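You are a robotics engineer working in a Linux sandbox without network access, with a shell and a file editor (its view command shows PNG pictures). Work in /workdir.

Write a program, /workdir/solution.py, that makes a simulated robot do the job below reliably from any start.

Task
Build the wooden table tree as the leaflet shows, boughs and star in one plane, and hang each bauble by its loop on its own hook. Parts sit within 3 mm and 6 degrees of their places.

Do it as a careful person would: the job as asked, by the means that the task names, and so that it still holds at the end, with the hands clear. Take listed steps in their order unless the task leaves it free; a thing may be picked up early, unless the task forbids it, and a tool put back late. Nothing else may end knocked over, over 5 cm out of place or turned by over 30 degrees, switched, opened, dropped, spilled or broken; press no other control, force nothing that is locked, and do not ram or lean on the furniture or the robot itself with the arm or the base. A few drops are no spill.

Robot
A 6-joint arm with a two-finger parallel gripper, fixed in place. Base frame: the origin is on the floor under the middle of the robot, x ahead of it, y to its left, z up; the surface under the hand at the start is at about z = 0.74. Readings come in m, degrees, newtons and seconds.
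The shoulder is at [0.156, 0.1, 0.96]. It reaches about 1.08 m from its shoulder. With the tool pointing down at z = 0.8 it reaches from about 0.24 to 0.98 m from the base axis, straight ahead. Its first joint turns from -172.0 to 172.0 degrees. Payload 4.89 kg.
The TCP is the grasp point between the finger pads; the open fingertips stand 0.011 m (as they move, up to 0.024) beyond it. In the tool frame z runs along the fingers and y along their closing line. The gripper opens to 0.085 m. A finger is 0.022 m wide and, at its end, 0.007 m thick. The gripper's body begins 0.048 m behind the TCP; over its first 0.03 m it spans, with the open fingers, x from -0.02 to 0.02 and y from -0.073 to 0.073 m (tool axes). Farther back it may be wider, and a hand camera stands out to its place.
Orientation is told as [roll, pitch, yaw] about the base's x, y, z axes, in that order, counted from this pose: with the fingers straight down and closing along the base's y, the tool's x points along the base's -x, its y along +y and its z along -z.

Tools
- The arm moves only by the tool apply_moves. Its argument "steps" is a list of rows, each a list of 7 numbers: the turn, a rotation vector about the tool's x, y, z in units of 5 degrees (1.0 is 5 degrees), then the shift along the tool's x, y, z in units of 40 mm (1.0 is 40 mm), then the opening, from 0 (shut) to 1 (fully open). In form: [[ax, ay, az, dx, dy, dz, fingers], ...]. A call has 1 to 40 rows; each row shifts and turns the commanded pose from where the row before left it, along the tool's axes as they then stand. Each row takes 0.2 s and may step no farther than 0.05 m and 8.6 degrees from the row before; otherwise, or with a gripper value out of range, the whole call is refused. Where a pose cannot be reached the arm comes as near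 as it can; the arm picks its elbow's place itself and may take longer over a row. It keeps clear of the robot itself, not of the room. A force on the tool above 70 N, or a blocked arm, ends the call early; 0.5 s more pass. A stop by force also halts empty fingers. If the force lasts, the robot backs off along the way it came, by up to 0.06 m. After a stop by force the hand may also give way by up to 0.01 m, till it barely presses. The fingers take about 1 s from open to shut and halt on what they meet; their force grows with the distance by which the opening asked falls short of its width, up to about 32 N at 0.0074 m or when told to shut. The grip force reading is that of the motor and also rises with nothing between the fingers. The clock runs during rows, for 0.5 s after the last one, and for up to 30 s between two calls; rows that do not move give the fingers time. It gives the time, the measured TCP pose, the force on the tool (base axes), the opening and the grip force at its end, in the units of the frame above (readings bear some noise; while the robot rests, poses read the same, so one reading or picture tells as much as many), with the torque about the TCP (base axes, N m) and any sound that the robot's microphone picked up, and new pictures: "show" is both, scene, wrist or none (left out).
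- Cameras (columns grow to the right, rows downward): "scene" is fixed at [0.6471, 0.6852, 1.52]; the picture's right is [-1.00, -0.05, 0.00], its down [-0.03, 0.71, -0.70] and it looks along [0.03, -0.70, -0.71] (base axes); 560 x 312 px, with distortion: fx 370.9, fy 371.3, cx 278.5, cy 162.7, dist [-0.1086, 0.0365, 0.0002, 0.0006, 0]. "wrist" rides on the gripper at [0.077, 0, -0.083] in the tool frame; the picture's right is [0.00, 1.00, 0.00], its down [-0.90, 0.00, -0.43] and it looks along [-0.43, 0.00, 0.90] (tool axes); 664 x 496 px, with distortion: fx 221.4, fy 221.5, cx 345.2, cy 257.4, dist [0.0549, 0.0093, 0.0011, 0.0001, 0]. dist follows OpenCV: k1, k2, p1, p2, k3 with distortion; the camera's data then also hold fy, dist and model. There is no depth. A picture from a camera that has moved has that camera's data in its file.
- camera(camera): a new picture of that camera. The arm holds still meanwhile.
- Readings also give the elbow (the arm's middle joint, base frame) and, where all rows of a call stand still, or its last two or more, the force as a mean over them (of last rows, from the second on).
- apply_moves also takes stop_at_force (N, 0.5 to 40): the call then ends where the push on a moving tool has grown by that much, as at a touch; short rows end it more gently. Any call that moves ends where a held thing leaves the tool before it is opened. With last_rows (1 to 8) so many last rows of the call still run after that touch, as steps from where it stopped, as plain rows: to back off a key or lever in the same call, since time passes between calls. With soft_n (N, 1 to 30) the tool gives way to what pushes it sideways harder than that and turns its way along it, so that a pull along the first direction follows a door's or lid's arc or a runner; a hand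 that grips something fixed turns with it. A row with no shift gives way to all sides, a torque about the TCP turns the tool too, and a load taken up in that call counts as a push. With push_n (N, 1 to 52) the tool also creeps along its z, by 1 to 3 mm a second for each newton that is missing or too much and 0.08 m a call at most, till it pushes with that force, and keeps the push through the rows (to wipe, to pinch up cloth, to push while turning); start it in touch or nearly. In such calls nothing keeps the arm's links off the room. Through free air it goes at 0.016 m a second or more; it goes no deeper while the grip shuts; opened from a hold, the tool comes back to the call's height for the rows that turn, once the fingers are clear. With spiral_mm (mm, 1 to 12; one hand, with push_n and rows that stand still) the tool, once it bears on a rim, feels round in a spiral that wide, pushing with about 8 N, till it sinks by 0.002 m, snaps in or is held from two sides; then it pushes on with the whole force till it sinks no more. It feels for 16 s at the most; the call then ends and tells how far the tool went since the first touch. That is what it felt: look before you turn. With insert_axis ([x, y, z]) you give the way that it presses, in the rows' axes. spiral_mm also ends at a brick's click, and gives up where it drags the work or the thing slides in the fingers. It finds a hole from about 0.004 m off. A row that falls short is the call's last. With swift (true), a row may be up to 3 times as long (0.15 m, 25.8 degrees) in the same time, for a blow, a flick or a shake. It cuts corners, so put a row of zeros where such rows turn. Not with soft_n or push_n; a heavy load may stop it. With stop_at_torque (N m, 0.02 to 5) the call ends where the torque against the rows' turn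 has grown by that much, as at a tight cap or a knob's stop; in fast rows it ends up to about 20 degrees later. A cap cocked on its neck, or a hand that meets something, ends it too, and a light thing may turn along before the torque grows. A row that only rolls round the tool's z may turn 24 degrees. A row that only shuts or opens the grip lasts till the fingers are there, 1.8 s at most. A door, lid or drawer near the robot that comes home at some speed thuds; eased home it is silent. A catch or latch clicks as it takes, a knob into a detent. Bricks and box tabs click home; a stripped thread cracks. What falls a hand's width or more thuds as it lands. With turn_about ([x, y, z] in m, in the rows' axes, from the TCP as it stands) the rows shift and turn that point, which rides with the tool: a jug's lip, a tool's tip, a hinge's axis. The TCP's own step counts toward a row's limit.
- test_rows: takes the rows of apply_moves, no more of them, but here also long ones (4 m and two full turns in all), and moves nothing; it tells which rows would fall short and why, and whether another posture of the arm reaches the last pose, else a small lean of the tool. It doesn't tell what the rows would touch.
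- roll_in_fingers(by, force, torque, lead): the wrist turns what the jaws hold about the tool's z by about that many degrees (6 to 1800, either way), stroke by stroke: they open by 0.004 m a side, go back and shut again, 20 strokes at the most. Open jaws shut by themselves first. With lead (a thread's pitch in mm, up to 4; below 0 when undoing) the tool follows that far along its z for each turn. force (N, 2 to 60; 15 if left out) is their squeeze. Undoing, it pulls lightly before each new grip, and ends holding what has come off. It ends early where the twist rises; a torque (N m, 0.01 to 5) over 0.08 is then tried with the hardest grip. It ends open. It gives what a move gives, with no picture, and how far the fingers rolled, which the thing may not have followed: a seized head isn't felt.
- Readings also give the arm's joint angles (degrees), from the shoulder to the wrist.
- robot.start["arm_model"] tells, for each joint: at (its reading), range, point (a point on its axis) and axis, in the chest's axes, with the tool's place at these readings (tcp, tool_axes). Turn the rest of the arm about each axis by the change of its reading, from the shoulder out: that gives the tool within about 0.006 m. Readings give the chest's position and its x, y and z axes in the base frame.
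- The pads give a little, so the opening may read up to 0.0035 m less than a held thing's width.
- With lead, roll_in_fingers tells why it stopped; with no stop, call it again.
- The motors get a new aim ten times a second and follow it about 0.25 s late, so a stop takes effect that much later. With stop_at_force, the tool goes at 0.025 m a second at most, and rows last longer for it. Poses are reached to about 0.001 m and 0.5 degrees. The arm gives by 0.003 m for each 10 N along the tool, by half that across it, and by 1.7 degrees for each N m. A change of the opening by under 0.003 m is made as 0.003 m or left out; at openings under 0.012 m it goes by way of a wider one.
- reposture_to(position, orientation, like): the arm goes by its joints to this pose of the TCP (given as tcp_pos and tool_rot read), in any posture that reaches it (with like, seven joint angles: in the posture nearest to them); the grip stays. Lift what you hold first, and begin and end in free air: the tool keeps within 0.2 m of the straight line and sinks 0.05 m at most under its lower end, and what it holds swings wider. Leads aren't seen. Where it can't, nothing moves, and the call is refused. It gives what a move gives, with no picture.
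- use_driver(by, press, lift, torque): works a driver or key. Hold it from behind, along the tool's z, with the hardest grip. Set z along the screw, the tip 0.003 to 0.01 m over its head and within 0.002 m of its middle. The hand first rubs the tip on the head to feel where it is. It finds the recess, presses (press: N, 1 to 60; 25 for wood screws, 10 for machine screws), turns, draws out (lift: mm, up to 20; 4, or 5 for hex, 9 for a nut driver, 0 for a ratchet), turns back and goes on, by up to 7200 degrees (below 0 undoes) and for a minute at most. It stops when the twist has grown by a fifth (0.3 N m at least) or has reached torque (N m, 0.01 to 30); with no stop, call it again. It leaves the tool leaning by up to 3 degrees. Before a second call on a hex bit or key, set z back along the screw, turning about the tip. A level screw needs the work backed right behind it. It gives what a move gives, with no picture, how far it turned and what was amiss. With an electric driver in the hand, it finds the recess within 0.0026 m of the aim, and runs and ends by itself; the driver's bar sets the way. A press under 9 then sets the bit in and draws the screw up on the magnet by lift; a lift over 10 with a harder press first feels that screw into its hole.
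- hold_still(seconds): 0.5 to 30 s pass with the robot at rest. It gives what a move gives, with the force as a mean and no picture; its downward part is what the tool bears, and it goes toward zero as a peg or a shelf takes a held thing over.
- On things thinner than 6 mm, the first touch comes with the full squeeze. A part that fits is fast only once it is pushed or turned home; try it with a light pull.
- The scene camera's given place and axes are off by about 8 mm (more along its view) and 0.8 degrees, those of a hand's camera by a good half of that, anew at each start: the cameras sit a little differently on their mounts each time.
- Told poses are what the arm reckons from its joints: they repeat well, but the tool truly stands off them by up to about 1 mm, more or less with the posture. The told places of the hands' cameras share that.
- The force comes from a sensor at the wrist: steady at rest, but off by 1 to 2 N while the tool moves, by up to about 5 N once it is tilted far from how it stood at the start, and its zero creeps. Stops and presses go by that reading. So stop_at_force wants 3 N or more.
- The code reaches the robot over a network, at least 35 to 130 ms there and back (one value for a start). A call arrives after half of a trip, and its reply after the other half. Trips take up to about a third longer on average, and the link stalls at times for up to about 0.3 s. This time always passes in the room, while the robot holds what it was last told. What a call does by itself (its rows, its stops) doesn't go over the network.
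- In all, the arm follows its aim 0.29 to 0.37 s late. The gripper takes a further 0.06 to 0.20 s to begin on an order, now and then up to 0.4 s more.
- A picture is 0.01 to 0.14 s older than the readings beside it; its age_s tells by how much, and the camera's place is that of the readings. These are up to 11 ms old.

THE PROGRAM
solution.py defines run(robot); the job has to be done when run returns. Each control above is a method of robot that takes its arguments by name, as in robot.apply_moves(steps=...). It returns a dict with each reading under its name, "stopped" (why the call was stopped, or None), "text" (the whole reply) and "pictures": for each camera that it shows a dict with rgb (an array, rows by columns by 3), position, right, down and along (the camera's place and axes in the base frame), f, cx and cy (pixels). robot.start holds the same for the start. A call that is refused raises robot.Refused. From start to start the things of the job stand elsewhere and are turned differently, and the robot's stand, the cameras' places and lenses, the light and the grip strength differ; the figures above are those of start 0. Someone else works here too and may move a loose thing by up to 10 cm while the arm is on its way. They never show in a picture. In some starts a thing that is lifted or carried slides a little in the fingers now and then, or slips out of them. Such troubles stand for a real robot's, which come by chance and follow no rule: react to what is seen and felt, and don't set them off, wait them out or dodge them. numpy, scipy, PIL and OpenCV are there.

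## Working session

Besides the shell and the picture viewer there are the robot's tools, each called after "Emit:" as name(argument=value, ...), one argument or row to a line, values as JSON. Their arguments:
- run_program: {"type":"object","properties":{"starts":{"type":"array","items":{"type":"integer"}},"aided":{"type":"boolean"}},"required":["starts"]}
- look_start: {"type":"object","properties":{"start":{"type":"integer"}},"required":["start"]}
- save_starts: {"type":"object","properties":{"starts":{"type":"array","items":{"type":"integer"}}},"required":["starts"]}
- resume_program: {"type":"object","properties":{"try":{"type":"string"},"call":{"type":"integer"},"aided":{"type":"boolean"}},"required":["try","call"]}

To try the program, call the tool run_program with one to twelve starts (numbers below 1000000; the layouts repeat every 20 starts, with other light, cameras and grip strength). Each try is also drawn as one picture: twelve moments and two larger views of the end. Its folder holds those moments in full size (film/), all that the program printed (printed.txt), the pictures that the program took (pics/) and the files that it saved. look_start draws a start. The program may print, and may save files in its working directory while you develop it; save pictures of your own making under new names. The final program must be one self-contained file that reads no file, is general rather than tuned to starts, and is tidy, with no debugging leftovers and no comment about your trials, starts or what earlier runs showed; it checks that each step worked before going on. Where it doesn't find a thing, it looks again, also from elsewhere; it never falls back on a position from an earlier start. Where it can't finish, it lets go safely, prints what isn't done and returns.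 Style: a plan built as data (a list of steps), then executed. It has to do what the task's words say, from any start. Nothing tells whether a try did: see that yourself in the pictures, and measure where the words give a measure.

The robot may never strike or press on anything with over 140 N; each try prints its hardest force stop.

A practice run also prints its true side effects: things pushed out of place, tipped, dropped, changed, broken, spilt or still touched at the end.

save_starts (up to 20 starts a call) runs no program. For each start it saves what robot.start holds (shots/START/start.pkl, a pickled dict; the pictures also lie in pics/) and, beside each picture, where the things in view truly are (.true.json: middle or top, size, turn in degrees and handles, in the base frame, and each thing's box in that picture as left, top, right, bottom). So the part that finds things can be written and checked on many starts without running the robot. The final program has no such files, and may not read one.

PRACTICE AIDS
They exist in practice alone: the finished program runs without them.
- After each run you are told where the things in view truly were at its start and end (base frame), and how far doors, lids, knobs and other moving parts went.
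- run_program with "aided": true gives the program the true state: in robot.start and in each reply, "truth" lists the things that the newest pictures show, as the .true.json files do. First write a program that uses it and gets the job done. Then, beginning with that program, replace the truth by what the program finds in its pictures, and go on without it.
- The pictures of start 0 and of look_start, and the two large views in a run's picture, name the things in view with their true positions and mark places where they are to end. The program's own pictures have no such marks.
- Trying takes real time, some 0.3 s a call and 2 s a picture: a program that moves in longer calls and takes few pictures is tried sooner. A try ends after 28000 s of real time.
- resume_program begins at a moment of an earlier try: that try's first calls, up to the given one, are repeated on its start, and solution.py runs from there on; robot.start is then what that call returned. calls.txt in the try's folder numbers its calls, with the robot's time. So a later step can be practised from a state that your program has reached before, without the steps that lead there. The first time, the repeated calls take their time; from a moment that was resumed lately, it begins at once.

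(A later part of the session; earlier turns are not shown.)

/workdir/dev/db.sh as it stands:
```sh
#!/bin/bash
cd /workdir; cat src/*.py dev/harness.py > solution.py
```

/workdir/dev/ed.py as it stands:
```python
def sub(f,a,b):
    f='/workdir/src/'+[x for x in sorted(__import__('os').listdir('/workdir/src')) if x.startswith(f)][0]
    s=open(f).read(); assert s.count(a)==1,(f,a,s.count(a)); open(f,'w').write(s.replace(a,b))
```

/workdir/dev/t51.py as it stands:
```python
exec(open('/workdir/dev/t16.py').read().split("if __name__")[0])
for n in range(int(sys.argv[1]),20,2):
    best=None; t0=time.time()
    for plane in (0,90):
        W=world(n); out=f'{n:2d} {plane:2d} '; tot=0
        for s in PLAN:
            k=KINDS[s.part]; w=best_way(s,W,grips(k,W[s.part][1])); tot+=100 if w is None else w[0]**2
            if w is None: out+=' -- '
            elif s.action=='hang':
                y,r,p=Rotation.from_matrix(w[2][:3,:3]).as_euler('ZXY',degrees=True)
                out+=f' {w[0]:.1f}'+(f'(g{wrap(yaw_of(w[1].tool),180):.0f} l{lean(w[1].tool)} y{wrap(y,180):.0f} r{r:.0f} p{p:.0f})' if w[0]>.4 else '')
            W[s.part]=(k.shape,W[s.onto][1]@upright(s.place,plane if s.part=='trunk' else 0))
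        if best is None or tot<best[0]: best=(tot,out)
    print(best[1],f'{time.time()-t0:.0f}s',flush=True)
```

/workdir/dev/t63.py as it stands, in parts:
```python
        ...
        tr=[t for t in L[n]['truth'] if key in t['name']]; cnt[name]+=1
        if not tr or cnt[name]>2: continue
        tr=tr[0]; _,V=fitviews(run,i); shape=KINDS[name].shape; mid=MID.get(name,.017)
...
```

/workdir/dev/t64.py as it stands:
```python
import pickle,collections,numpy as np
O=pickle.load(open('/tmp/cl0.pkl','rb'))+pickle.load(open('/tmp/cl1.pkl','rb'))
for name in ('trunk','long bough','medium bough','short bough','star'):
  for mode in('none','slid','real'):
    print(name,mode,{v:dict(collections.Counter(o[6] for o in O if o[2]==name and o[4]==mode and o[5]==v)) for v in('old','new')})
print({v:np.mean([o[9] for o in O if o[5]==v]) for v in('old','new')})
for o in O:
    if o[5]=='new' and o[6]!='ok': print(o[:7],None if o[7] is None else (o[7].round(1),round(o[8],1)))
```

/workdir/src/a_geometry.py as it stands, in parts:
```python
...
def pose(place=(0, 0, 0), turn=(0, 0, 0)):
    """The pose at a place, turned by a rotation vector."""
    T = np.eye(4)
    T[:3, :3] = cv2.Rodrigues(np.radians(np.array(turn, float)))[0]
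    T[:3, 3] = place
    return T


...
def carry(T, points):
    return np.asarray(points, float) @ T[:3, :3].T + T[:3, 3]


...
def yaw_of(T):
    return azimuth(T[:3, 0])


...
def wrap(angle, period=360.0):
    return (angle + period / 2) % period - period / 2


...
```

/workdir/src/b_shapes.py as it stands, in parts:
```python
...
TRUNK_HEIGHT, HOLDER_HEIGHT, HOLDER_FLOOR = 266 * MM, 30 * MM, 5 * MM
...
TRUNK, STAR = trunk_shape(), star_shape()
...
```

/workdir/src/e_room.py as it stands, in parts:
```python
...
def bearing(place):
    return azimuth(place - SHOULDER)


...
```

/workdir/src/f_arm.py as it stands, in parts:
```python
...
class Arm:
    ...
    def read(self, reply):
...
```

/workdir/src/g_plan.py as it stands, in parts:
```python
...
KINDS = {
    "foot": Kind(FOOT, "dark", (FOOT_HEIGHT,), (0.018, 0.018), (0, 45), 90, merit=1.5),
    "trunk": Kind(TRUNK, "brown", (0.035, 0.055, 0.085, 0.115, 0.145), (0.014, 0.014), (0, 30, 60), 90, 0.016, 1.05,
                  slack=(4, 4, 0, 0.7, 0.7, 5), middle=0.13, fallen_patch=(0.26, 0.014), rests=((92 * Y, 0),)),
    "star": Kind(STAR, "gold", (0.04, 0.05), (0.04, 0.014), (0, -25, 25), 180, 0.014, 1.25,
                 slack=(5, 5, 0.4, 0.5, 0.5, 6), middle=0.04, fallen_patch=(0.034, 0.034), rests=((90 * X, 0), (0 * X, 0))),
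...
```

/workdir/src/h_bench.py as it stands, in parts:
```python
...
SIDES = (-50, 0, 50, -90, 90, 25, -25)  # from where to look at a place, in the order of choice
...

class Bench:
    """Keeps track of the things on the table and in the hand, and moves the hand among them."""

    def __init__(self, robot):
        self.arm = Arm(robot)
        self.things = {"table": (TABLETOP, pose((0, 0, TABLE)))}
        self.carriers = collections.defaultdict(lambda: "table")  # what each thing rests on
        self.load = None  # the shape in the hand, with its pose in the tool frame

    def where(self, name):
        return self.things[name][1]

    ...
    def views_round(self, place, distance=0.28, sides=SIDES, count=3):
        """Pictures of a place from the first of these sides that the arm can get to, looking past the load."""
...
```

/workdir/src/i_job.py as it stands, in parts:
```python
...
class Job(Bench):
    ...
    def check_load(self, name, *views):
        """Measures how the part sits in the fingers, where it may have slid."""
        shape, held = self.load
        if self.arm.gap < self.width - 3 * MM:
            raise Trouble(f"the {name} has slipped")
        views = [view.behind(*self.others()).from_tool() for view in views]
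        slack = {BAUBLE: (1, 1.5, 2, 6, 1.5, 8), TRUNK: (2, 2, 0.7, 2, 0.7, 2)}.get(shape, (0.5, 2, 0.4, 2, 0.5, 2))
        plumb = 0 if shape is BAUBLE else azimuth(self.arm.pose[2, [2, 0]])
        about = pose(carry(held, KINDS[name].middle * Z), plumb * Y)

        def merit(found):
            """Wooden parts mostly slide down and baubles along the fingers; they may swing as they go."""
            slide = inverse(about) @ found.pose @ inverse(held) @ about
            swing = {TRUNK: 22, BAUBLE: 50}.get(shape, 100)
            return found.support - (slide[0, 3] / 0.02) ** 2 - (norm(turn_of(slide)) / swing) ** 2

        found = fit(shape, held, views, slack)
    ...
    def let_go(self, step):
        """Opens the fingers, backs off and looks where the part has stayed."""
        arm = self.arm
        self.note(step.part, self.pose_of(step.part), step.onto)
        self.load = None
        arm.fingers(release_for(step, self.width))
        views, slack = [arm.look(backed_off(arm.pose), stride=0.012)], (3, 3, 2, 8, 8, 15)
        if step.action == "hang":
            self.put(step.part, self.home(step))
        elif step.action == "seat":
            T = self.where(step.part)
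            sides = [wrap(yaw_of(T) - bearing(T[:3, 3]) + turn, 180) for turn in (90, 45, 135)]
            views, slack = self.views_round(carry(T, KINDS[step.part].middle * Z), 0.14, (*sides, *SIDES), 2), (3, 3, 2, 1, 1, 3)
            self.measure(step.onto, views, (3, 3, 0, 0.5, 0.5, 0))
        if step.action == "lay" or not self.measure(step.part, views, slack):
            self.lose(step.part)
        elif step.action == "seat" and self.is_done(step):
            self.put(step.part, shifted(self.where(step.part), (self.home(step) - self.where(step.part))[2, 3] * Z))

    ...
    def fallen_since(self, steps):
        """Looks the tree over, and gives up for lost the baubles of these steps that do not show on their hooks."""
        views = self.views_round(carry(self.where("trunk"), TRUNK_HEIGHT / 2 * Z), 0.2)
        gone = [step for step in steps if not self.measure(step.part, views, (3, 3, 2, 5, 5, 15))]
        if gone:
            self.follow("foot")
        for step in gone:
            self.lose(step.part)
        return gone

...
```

```bash
cd /workdir && python3 - <<'EOF'
exec(open('dev/ed.py').read())
sub('i_',"about = pose(carry(held, KINDS[name].middle * Z), plumb * Y)","about = pose(carry(held, 0 * Z if shape is TRUNK else KINDS[name].middle * Z), plumb * Y)")
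sub('i_',"""            sides = [wrap(yaw_of(T) - bearing(T[:3, 3]) + turn, 180) for turn in (90, 45, 135)]
            views, slack = self.views_round(carry(T, KINDS[step.part].middle * Z), 0.14, (*sides, *SIDES), 2), (3, 3, 2, 1, 1, 3)
""","""            views = self.views_round(carry(T, KINDS[step.part].middle * Z), 0.14, facing(T, 90, 45, 135), 2)
            slack = (3, 3, 2, 1, 1, 3)
""")
sub('i_',"""        views = self.views_round(carry(self.where("trunk"), TRUNK_HEIGHT / 2 * Z), 0.2)
""","""        T = self.where("long bough")
        views = self.views_round(carry(T, 0.06 * Z), 0.2, facing(T, 50, 130, 90))
""")
sub('h_','''class Bench:
''','''def facing(T, *turns):
    """The sides from which to look at a thing: first those at these angles to its length."""
    return (*(wrap(yaw_of(T) - bearing(T[:3, 3]) + turn, 180) for turn in turns), *SIDES)


class Bench:
''')
EOF
sed -i "s/if not tr or cnt\[name\]>2: continue/if not tr or cnt[name]>2 or (len(sys.argv)>2 and name!=sys.argv[2]): continue/" dev/t63.py
(OMP_NUM_THREADS=1 python3 dev/t63.py 0 trunk & OMP_NUM_THREADS=1 python3 dev/t63.py 1 trunk; wait) 2>&1 | tail; python3 dev/t64.py | grep -E "trunk|float"
```

```text
trunk none {'old': {'ok': 85}, 'new': {'ok': 85}}
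trunk slid {'old': {'ok': 77, 'bad': 7, 'trouble': 1}, 'new': {'ok': 82, 'bad': 3}}
trunk real {'old': {'ok': 1}, 'new': {'ok': 1}}
{'old': np.float64(0.5777366300772505), 'new': np.float64(0.8303059011872052)}
('034_start130', 22, 'trunk', 2, 'slid', 'new', 'bad') (array([-1.8,  3.1,  1.5]), -0.8)
('024_start59', 16, 'trunk', 1, 'slid', 'new', 'bad') (array([0.9, 2.3, 3. ]), 0.6)
('028_start99', 19, 'trunk', 1, 'slid', 'new', 'bad') (array([-2.4,  4.9,  2.1]), 2.1)
```

```bash
cd /workdir && cat src/d_calibration.py src/d_finding.py src/e_room.py src/f_arm.py
```

```text
# ---------------------------------------------------------------- how the hand camera sits on its mount

def features(view):
    grey = cv2.cvtColor(view.image.astype(np.uint8), cv2.COLOR_RGB2GRAY)
    spots, marks = cv2.SIFT_create(contrastThreshold=0.02, enable_precise_upscale=True).detectAndCompute(grey, None)
    if len(spots) < 2:
        return np.zeros((0, 3)), marks
    rays = view.rays([spot.pt for spot in spots])
    keep = (np.array([spot.size for spot in spots]) < 9) & view.sees(view.eye + 0.5 * rays)
    return rays[keep] @ view.camera[:3, :3], marks[keep]


def calibrate(views):
    """The mount under which rays to the same spot from different views meet, and those spots."""
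    found, pairs, rays = [features(view) for view in views], [], []
    for (i, (rays_i, marks_i)), (j, (rays_j, marks_j)) in itertools.combinations(enumerate(found), 2):
        if min(len(rays_i), len(rays_j)) > 1 and norm(views[i].eye - views[j].eye) > 0.03:
            for best, second in cv2.BFMatcher().knnMatch(marks_i, marks_j, k=2):
                if best.distance < 0.7 * second.distance:
                    pairs.append((i, j))
                    rays.append((rays_i[best.queryIdx], rays_j[best.trainIdx]))
    if len(pairs) < 50:
        raise Trouble("the pictures have too little in common to check the camera")
    pairs, rays, told = np.array(pairs), np.array(rays), np.array([view.told for view in views])

    def sights(x):
        cameras = (told @ pose(x[:3] * MM, x[3:]))[pairs]
        return cameras[:, :, :3, 3], np.einsum("nkij,nkj->nki", cameras[:, :, :3, :3], rays)

    def misses(x):
        eyes, ways = sights(x)
        normals = np.cross(unit(eyes[:, 1] - eyes[:, 0])[:, None], ways)
        miss = np.sum(normals[:, 0] * ways[:, 1], 1) / norm(normals.reshape(-1, 6))
        return np.r_[miss * views[0].focal[0], x / (40, 40, 40, 4, 4, 4)]

    x = np.zeros(6)
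    for scale in (2.0, 0.6, 0.3):
        solved = least_squares(misses, x, loss="cauchy", f_scale=scale)
        x = solved.x
    eyes, ways = sights(x)
    across = np.cross(ways[:, 0], ways[:, 1])
    depth = np.sum(np.cross(eyes[:, 1] - eyes[:, 0], ways[:, 1]) * across, 1) / norm(across) ** 2
    sound = (np.abs(solved.fun[:-6]) < 0.6) & (depth > 0) & (norm(across) > 0.1)
    return pose(x[:3] * MM, x[3:]), (eyes[:, 0] + depth[:, None] * ways[:, 0])[sound]


# ---------------------------------------------------------------- finding things on the table

CELL = 3 * MM


def background(values, most):
    """What is usual round each pixel, for values from 0 to the most."""
    return cv2.medianBlur(np.clip(values * 255 / most, 1, 255).astype(np.uint8), 61) * (most / 255)


def likeness(view, colour):
    """How much each pixel has of a colour, from 0 to 1."""
    red, green, blue = np.moveaxis(cv2.GaussianBlur(view.image, (0, 0), 0.8), 2, 0)
    total = red + green + blue + 30
    if colour == "dark":
        measure = (0.9 - total / background(total, 1020)) / 0.4
    elif colour == "brown":
        warmth, shade = (red - green) / total, np.clip((1.1 - total / background(total, 1020)) / 0.25, 0, 1)
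        measure = np.minimum((warmth - background(warmth, 0.32)) / 0.04, 1) * shade * (red < 2.2 * green)
    elif colour == "silver":
        measure = (blue / total - background(blue / total, 0.64)) / 0.05 * (blue < red + 10) * (green < red + 10)
    else:
        measure = {"green": (green - red + 0.02 * total) / 0.08, "red": (red - 1.8 * green) / 0.15,
                   "blue": (blue - red + 0.04 * total) / 0.12,
                   "gold": np.minimum(green - 1.8 * blue, 3 * green - 1.5 * red) / 0.1}[colour] / total
    return np.clip(measure, 0, 1).astype(np.float32)


def in_sight(view, height):
    """For each pixel, whether nothing known stands between the camera and this height."""
    pixels = np.stack(np.meshgrid(*(np.arange(2, side, 4) for side in view.size)), 2)
    clear = view.sees(view.at_height(pixels, height), border=0).reshape(pixels.shape[:2])
    return cv2.resize(cv2.erode(clear.astype(np.float32), np.ones((3, 3))), tuple(view.size))


def stencil(length, width, yaw):
    """Weighs what lies in a rectangle against what lies round it."""
    steps = np.arange(-round(length / 2 / CELL) - 6, round(length / 2 / CELL) + 7) * CELL
    along, across = np.moveaxis(np.abs(carry(upright((0, 0, 0), -yaw), np.dstack(np.meshgrid(steps, steps, [0])))), 2, 0)[:2]
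    inside = (along <= length / 2) & (across <= width / 2)
    beyond = np.maximum(along - length / 2, across - width / 2)
    around = (beyond > 4 * MM) & (beyond < 15 * MM)
    kernel = inside / inside.sum() - around / around.sum()
    if length > 3 * width:
        ends = around & (across <= width / 2)
        kernel -= 0.5 * ends / ends.sum()
    return kernel.astype(np.float32)


def spots(views, colour, heights, length, width, around, reach):
    """Where the views agree on a patch of this colour and size at these heights: (score, x, y, yaw), best first."""
    steps = np.arange(-reach, reach, CELL)
    x, y = np.meshgrid(around[0] + steps, around[1] + steps)
    total, count = np.zeros(x.shape, np.float32), np.zeros(x.shape, np.float32)
    for view in views:
        picture = np.dstack([likeness(view, colour), in_sight(view, min(heights))])
        for height in heights:
            points = np.dstack([x, y, np.full(x.shape, height)])
            like, clear = np.moveaxis(view.colours(view.project(points), picture, cv2.INTER_LINEAR), 2, 0)
            weight = clear * view.frames(points) / len(heights)
            total += like * weight
            count += weight
    plan = total / (count + 0.2)
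    yaws = np.arange(0, 180, 6) if length > 1.5 * width else [0]
    scores = np.array([cv2.filter2D(plan, -1, stencil(length, width, yaw)) for yaw in yaws])
    best = scores.max(0)
    peaks = np.argwhere((best >= cv2.dilate(best, np.ones((11, 11), np.uint8))) & (best > 0.08))
    return sorted(((best[i, j], x[i, j], y[i, j], yaws[scores[:, i, j].argmax()]) for i, j in peaks), reverse=True)


@dataclasses.dataclass(frozen=True)
class Kind:
    """A sort of part. It shows its colour at some heights over its origin, in a patch of some length and width."""
    shape: Shape
    colour: str
    heights: tuple
    patch: tuple
    turns: tuple = (0,)  # the yaws to try beside the patch's own
    period: int = 180  # the turn after which it looks the same
    width: float = 0.0  # between the fingers
    merit: float = 1.35  # what colour and edges must add up to
    slack: tuple = (5, 5, 0.3, 0, 0, 5)  # how far off it may stand once it has been found
    middle: float = 0.0  # the height of its middle over its origin
    fallen_patch: tuple = ()
    rests: tuple = ()  # how it may lie after a fall, a long patch along x: a tilt, and a spin about its own z


def find(kind, views, around, reach, level, tries=5, sure=True):
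    """The likeliest thing of a kind that stands at this level near a place, or None; sure tells if the camera is checked."""
    best, best_merit = None, kind.merit
    patches = spots(views, kind.colour, level + np.array(kind.heights), *kind.patch, around, reach)
    for score, x, y, yaw in patches[:tries]:
        for turn in kind.turns:
            found = fit(kind.shape, upright((x, y, level), yaw + turn), views, (8, 8, 0 if sure else 6, 0, 0, 15))
            if found.support + score > best_merit:
                best, best_merit = found.pose, found.support + score
    return best


def sightings(kind, views, levels, around, reach):
    """Where a fallen thing of a kind may lie, best first: poses on the surface under it, with x along its patch."""
    found = [(score, upright((x, y, level), yaw)) for level in levels
             for score, x, y, yaw in spots(views, kind.colour, [level + 0.015], *kind.fallen_patch, around, reach)]
    distinct = []
    for score, T in sorted(found, key=lambda sighting: -sighting[0]):
        if score > 0.2 and all(apart(T, other)[0] > 0.05 for other in distinct):
            distinct.append(T)
    return distinct


def fit_fallen(kind, views, spot):
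    """How a thing of a kind lies at a spot where it has been sighted."""
    shape, middle = kind.shape, shifted(spot, 0.015 * Z)
    yaws = (0, 180) if kind.fallen_patch[0] > 1.5 * kind.fallen_patch[1] else range(0, 360, 12)
    starts = [resting(shape, middle @ pose(turn=yaw * Z) @ pose(turn=tilt) @ pose(-kind.middle * Z, spin * Z), spot[2, 3])
              for yaw in yaws for tilt, spin in kind.rests]
    along = 12 + 0.2 * kind.fallen_patch[0] / MM
    spans = (np.arange(-along, along, 4), np.arange(-6, 7, 2), np.arange(-3, 16, 3), 0, np.arange(-10, 11, 5), (-4, 0, 4))
    if shape.ball:
        ball = best_fit(BALL, scan(BALL, [middle], views, (*[np.arange(-12, 13, 2)] * 3, 0, 0, 0)), views, (3, 3, 3, 0, 0, 0)).pose
        starts, spans, middle = [shifted(T, (ball - T)[:3, 3]) for T in starts], np.zeros(6), ball
    return best_fit(shape, scan(shape, starts, views, spans, middle, 24), views, (2, 2, 2, 10, 10, 10), (4, 3, 2, 2), middle)


def find_leaflet(points, foot):
    """The middle of the leaflet's front edge, from spots in space of which most are print on it."""
    points = points[(np.abs(points[:, 2] - TABLE - 0.14) < 0.13) & (norm(points[:, :2] - foot[:2]) < 0.6)]
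    setback = (points[:, 2] - TABLE) * math.tan(math.radians(LEAFLET_LEAN))
    most, best = 30, None
    for yaw in range(360):
        ahead = points @ heading(yaw + 90) - setback
        near = np.abs(ahead[:, None] - ahead[::max(1, len(ahead) // 40)]) < 0.004
        if near.size and near.sum(0).max() > most:
            on = near[:, near.sum(0).argmax()]
            ends = np.percentile(points[on] @ heading(yaw), (1, 99))
            most, best = on.sum(), upright(ends.mean() * heading(yaw) + ahead[on].mean() * heading(yaw + 90) + TABLE * Z, yaw)
    return best


def find_board(views, around, reach):
    """The board under which the coloured things stand as they are packed; the star is at its +y end."""
    seen = {colour: np.array(spots(views, colour, [TABLE + height], size, size, around, reach)[:10]).reshape(-1, 4)
            for colour, height, size in (("red", 0.036, 0.022), ("blue", 0.036, 0.022), ("gold", 0.07, 0.02))}
    slots = [(seen[colour], np.array([x, y, 0.0])) for colour, x, y in PACKING if colour in seen and len(seen[colour])]
    best, best_merit = None, 1.5
    for (seen_a, a), (seen_b, b) in itertools.combinations(slots, 2):
        for p, q in itertools.product(seen_a[:, 1:3], seen_b[:, 1:3]):
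            if abs(norm(q - p) - norm(b - a)) < 0.008:
                board = upright((*p, TABLE), azimuth(q - p) - azimuth(b - a)) @ pose(-a)
                merit = sum(np.max(them[:, 0] * np.exp(-(norm(them[:, 1:3] - carry(board, slot)[:2]) / 0.01) ** 2))
                            for them, slot in slots)
                if merit > best_merit:
                    best, best_merit = board, merit
    return None if best is None else fit(BOARD, best, views, (4, 4, 0, 0, 0, 3)).pose


# ---------------------------------------------------------------- where the arm can go

SHOULDER = np.array([0.06, 0.0, 0.96])  # on the first joint's axis
UPPER_ARM, FOREARM, SIDE_STEP, WRIST_LINK, HAND_LENGTH = 0.425, 0.392, 0.134, 0.1, 0.242
JOINT_LOW = np.array([-106.5, -90, 11, -63, 22, -171])  # the first keeps the forearm off the stand's mast
JOINT_HIGH = np.array([168, 110, 155, 245, 145, 171])
JOINT_SPARE = np.array([0.5, 2, 3, 3, 3, 8])  # what a plan leaves for corrections
MAST = (20, -13)  # with the first joint above and the second below these, the elbow meets the mast
WRIST_NEAREST = 0.26  # to the first joint's axis
LINK_SIZES = np.array([(62, 62, 260), (52, 60, 52), (52, 52, 70)]) * MM
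CLUTTER = 0.11  # how high the things stand that the job has no use for
ROOMY = 0.03  # gaps wider than this are not worked out


def bearing(place):
    return azimuth(place - SHOULDER)


def posture(poses):
    """For each tool pose: the joint angles, and the poses of the forearm and the two wrist housings."""
    x, y, z, place = np.moveaxis(poses[:, :3], 2, 0)
    wrist = place - HAND_LENGTH * z - SHOULDER
    swing = np.arctan2(wrist[:, 1], wrist[:, 0]) - np.arcsin(np.minimum(SIDE_STEP / norm(wrist[:, :2]), 1))
    out = np.c_[np.cos(swing), np.sin(swing), 0 * swing]
    side = np.cross(Z, out)
    link = unit(np.cross(z, side))
    end = wrist - WRIST_LINK * link - SIDE_STEP * side
    bend = np.arccos(np.clip((norm(end) ** 2 - UPPER_ARM ** 2 - FOREARM ** 2) / (2 * UPPER_ARM * FOREARM), -1, 1))
    lift = (np.arctan2(np.sum(end * out, 1), end[:, 2])
            - np.arctan2(FOREARM * np.sin(bend), UPPER_ARM + FOREARM * np.cos(bend)))
    elbow = UPPER_ARM * (np.sin(lift)[:, None] * out + np.cos(lift)[:, None] * Z)
    joints = np.c_[swing, lift, bend, lift + bend - np.arctan2(-link[:, 2], np.sum(link * out, 1)),
                   np.arccos(np.sum(z * side, 1)), np.arctan2(np.sum(y * link, 1), -np.sum(x * link, 1))]
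    links = np.tile(np.eye(4), (len(poses), 3, 1, 1))
    for i, (middle, along) in enumerate((((elbow + end) / 2, unit(end - elbow)),
                                         (end + 0.09 * side, link), (end + SIDE_STEP * side, link))):
        links[:, i, :3] = np.stack([np.cross(side, along), side, along, SHOULDER + middle], 2)
    return np.degrees(joints), links


def separation(A, a, B, b):
    """A lower bound for the gaps between pairs of boxes with these poses and half sizes."""
    u, v = A[:, :3, :3], B[:, :3, :3]
    rows_u, rows_v = u.swapaxes(1, 2), v.swapaxes(1, 2)
    crossed = np.cross(rows_u[:, :, None], rows_v[:, None]).reshape(-1, 9, 3)
    axes = np.concatenate([rows_u, rows_v, unit(crossed)], 1)
    between_middles = np.abs(axes @ (A - B)[:, :3, 3:])
    return (between_middles - np.abs(axes @ u) @ a[..., None] - np.abs(axes @ v) @ b[..., None]).max((1, 2))


class Room:
    """Tells how near the arm, the hand and its load come to a list of (shape, pose) pairs."""

    def __init__(self, things, spare=0.0):
        self.low, self.high = JOINT_LOW + spare * JOINT_SPARE, JOINT_HIGH - spare * JOINT_SPARE
        self.boxes = np.array([T @ box for shape, T in things for box, _ in shape.bulk])
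        self.sizes = np.array([size for shape, _ in things for _, size in shape.bulk])

    def gaps(self, poses, gap, load=None):
        """The narrowest gap at each tool pose; below zero where the arm cannot take it."""
        return self.all_gaps(poses, gap, load).min(1)

    def leeway(self, poses):
        """What the joints have to spare at each tool pose, counting a degree as a gap of 0.01."""
        joints, _ = posture(poses)
        angles = np.c_[joints - self.low, self.high - joints, np.maximum(MAST[0] - joints[:, 0], joints[:, 1] - MAST[1])]
        wrists = norm((poses[:, :3, 3] - HAND_LENGTH * poses[:, :3, 2] - SHOULDER)[:, :2])
        return np.minimum(angles.min(1) * 0.01, wrists - WRIST_NEAREST)

    def all_gaps(self, poses, gap, load):
        """A row for each tool pose: the gap to each box of the things, and last the joints' leeway."""
        poses = np.array(poses)
        _, links = posture(poses)
        bulk = hand_shape(round(gap, 3)).bulk + ([(load[1] @ box, size) for box, size in load[0].bulk] if load else [])
        boxes = np.concatenate([links, poses[:, None] @ np.array([box for box, _ in bulk])], 1)
        sizes = np.r_[LINK_SIZES, [size for _, size in bulk]]
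        offsets = np.einsum("pmoi,oij->pmoj", boxes[:, :, None, :3, 3] - self.boxes[:, :3, 3], self.boxes[:, :3, :3])
        rough = norm(np.maximum(np.abs(offsets) - self.sizes, 0)) - norm(sizes)[:, None]
        p, m, o = np.nonzero(rough < ROOMY)
        gaps = np.full((len(poses), len(self.boxes)), ROOMY)
        np.minimum.at(gaps, (p, o), separation(boxes[p, m], sizes[m], self.boxes[o], self.sizes[o]))
        return np.c_[gaps, self.leeway(poses)]


def line(A, B, stride=0.02, turn=6.0):
    """Poses from A straight to B, turning the way round that the wrist allows."""
    joints, _ = posture(np.array([A, B]))
    swivel = np.diff(joints[:, 0] - joints[:, 5])[0]
    distance, angle = apart(A, B)
    swivel *= angle > 45 or abs(swivel) > 180
    rest = turn_of(upright((0, 0, 0), -swivel) @ B @ inverse(A))
    count = max(1, math.ceil(max(distance / stride, (abs(swivel) + norm(rest)) / turn)))
    shares = np.arange(1, count + 1)[:, None] / count
    poses = np.tile(A, (count, 1, 1))
    turns = Rotation.from_rotvec(shares * swivel * Z, degrees=True) * Rotation.from_rotvec(shares * rest, degrees=True)
    poses[:, :3, :3] = turns.as_matrix() @ A[:3, :3]
    poses[:, :3, 3] += shares * (B - A)[:3, 3]
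    return poses


def path(*stops, stride=0.02):
    return np.concatenate([stops[:1]] + [line(A, B, stride) for A, B in zip(stops, stops[1:])])


def waypoints(end):
    """Poses by way of which to get to or from a pose, each with whether it is close to being straight above it."""
    outward = (end[:3, 3] - SHOULDER) * (1, 1, 0)
    bases = [end, end @ pose((0, 0, -0.06))] + [shifted(end, 0.05 * heading(yaw_of(end) + turn)) for turn in (0, 90, 180, 270)]
    bases += [shifted(end, -0.5 * max(norm(outward) - 0.5, 0.1) * unit(outward))]
    bases += [upright(SHOULDER, turn) @ pose(-SHOULDER) @ shifted(end, 0.55 * unit(outward) - outward) for turn in (0, -25, 25)]
    return [(shifted(base, (z - base[2, 3]) * Z), norm((base - end)[:2, 3]) < 0.07) for base in bases
            for z in [base[2, 3]] + [z for z in (0.91, 0.96, 1.03, 1.1, 1.17) if z > base[2, 3] + 0.02]]


def route(things, start, goal, gap, load):
    """The stops of a short and roomy way between two tool poses, or None.

    Low down it only rises from the start and sinks to the goal, since not all on the table is known.
    """
    room = Room([(TABLETOP, pose((0, 0, TABLE + CLUTTER)))] + things)
    nodes, columns = [start, goal], [0, 1]
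    for column, end in enumerate((start, goal)):
        for node, above in waypoints(end)[1:]:
            nodes.append(node)
            columns.append(column if above else None)
    gaps, places = room.all_gaps(nodes, gap, load), np.array(nodes)[:, :3, 3]
    gaps[np.not_equal(columns, None), 0] = ROOMY
    usable = np.flatnonzero(np.all(gaps > np.minimum(gaps[:2].min(0), 4 * MM) - MM, 1))

    def tightness(i, j):
        """The detour that it is worth to avoid this leg. It may be close to what its start or goal is close to."""
        poses = line(nodes[i], nodes[j])
        away = np.maximum(norm(poses[:, None, :3, 3] - places[:2]) - 0.06, 0)
        wanted = np.min(gaps[:2] - MM + 0.1 * away[..., None], 1)
        distance, angle = apart(nodes[i], nodes[j])
        low = columns[i] == columns[j] is not None or (distance < 0.12 and angle < 20 and j == 1)
        found, wanted = room.all_gaps(poses, gap, load)[:, int(low):], wanted[:, int(low):]
        if np.any(found < np.minimum(wanted, 4 * MM)):
            return math.inf
        return 30 * max(np.max(np.minimum(wanted, 0.025) - found), 0)

    queue, reached = [(0.0, 0.0, True, [0])], set()
    while queue and gaps[1].min() > 0:
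        estimate, length, checked, way = heapq.heappop(queue)
        if way[-1] in reached:
            continue
        if not checked:
            extra = tightness(*way[-2:])
            if extra < math.inf:
                heapq.heappush(queue, (estimate + extra, length + extra, True, way))
        elif way[-1] == 1:
            return [nodes[i] for i in way[1:]]
        else:
            reached.add(way[-1])
            for i in usable:
                further = length + 0.03 + norm(places[i] - places[way[-1]])
                heapq.heappush(queue, (further + 1.3 * norm(places[i] - places[1]), further, False, way + [i]))
    return None


# ---------------------------------------------------------------- moving

FULLY_OPEN = 0.085
TOUCH = 3.5  # newtons


class Arm:
    """The robot's calls, in terms of poses; view is the hand camera's latest picture."""

    def __init__(self, robot):
        self.robot, self.mount, self.opening = robot, np.eye(4), FULLY_OPEN
        self.read(robot.start)

    def read(self, reply):
        self.reply, self.gap = reply, reply["finger_gap"]
        self.stopped = reply["stopped"] or next((key for key in reply if key.startswith("out of reach")), None)
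        self.pose = pose(reply["tcp_pos"])
        turn = Rotation.from_euler("xyz", reply["tool_rot"], degrees=True)
        self.pose[:3, :3] = turn.as_matrix() @ np.diag([-1.0, 1.0, -1.0])
        if "wrist" in reply.get("pictures", {}):
            self.view = View(reply["pictures"]["wrist"], self.mount, self.pose, self.gap)

    @property
    def opening_now(self):
        """The gap that the fingers have or are about to have."""
        return self.opening or self.gap

    def move(self, *stops, stride=0.04, rest=0, show=None, **options):
        """Goes straight from stop to stop, then rests for some rows; tells whether nothing stopped it."""
        poses = [self.pose]
        for stop in stops:
            poses += [poses[-1]] * (len(poses) > 1) + list(line(poses[-1], stop, stride, turn=8.0))
        poses += [poses[-1]] * rest
        steps = [inverse(A) @ B for A, B in zip(poses, poses[1:])]
        rows = [[*(turn_of(step) / 5).tolist(), *(step[:3, 3] / 0.04).tolist(), self.opening / FULLY_OPEN]
                for step in steps]
        for first in range(0, len(rows), 40):
            if show and first + 40 >= len(rows):
                options["show"] = show
            try:
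                self.read(self.robot.apply_moves(steps=rows[first:first + 40], **options))
            except self.robot.Refused as refusal:
                raise Trouble(f"a move was refused: {refusal}") from refusal
            if self.stopped:
                return False
        return True

    def go(self, *stops, **options):
        """A move through free air."""
        if not self.move(*stops, **options):
            raise Trouble(self.stopped)

    def feel(self, *stops, stride, force=TOUCH, **options):
        """A move that ends at a touch; tells whether it got all the way."""
        if not self.move(*stops, stride=stride, stop_at_force=force, **options) and "force" not in self.stopped:
            raise Trouble(self.stopped)
        return not self.stopped

    def look(self, *stops, stride=0.04):
        self.go(*stops, stride=stride, rest=2, show="wrist")
        return self.view

    def fingers(self, opening):
        self.opening = opening
        self.move(rest=2)
```

```bash
cd /workdir && bash dev/db.sh && python3 -c "import ast;ast.parse(open('solution.py').read())" && (timeout 550 python3 dev/t51.py 0 & timeout 550 python3 dev/t51.py 1; wait) 2>&1 | cut -c1-200 | tail -24
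```

```text
 0 90  0.2 0.2 0.2 0.2 0.2 0.2 3s
 1  0  0.9(g0 l20 y0 r8 p0) 0.4(g0 l30 y0 r-8 p0) 0.4(g-0 l30 y0 r-8 p0) 0.2 0.4(g-0 l30 y0 r-8 p0) 0.2 3s
 2  0  0.8(g-0 l20 y0 r8 p0) 0.2 0.2 0.2 0.2 0.2 3s
 3 90  0.2 2.0(g0 l25 y-5 r16 p-10) 0.2 0.5(g0 l25 y0 r-8 p0) 0.2 0.3 9s
 4 90  0.2 0.2 0.2 0.2 0.2 0.2 7s
 5  0  0.6(g0 l20 y0 r0 p0) 0.3 0.3 0.3 0.2 0.3 3s
 6 90  0.6(g0 l25 y0 r-8 p0) 0.3 0.5(g-0 l30 y0 r8 p0) 0.2 0.5(g-0 l30 y0 r8 p0) 0.2 3s
 7 90  0.4(g-0 l30 y0 r-8 p0) 0.2 0.4(g-0 l30 y0 r-8 p0) 0.2 0.2 0.2 5s
 8  0  0.2 1.9(g20 l40 y0 r8 p0) 0.2 0.3 0.2 0.2 17s
 9 90  2.5(g-10 l25 y-5 r16 p-10) 0.2 0.3 0.2 0.3 0.2 17s
11 90  0.8(g0 l20 y0 r8 p0) 0.2 0.2 0.2 0.2 0.2 4s
10 90  1.2(g-10 l35 y0 r-8 p0) 0.7(g-0 l30 y0 r0 p10) 0.3 0.2 0.3 0.2 10s
12 90  0.3 0.2 0.3 0.2 0.3 0.2 3s
13  0  0.5(g0 l25 y0 r8 p0) 0.2 0.2 0.2 1.7(g20 l40 y0 r0 p0) 0.2 5s
15 90  0.5(g-0 l30 y0 r-8 p0) 0.2 0.5(g-0 l30 y0 r-8 p0) 0.2 0.2 0.2 5s
14  0  0.2 0.2 0.2 0.2 0.2 0.2 15s
17  0  0.2 0.2 0.2 0.2 0.3 0.3 9s
16 90  0.2 0.9(g0 l30 y0 r-8 p10) 0.2 0.2 0.2 0.2 11s
18 90  0.8(g-0 l30 y0 r0 p10) 0.2 0.5(g-0 l30 y0 r8 p0) 0.2 0.3 0.2 21s
19  0  0.6(g0 l35 y0 r0 p0) 0.2 0.5(g0 l25 y0 r8 p0) 0.2 0.3 0.2 32s
```

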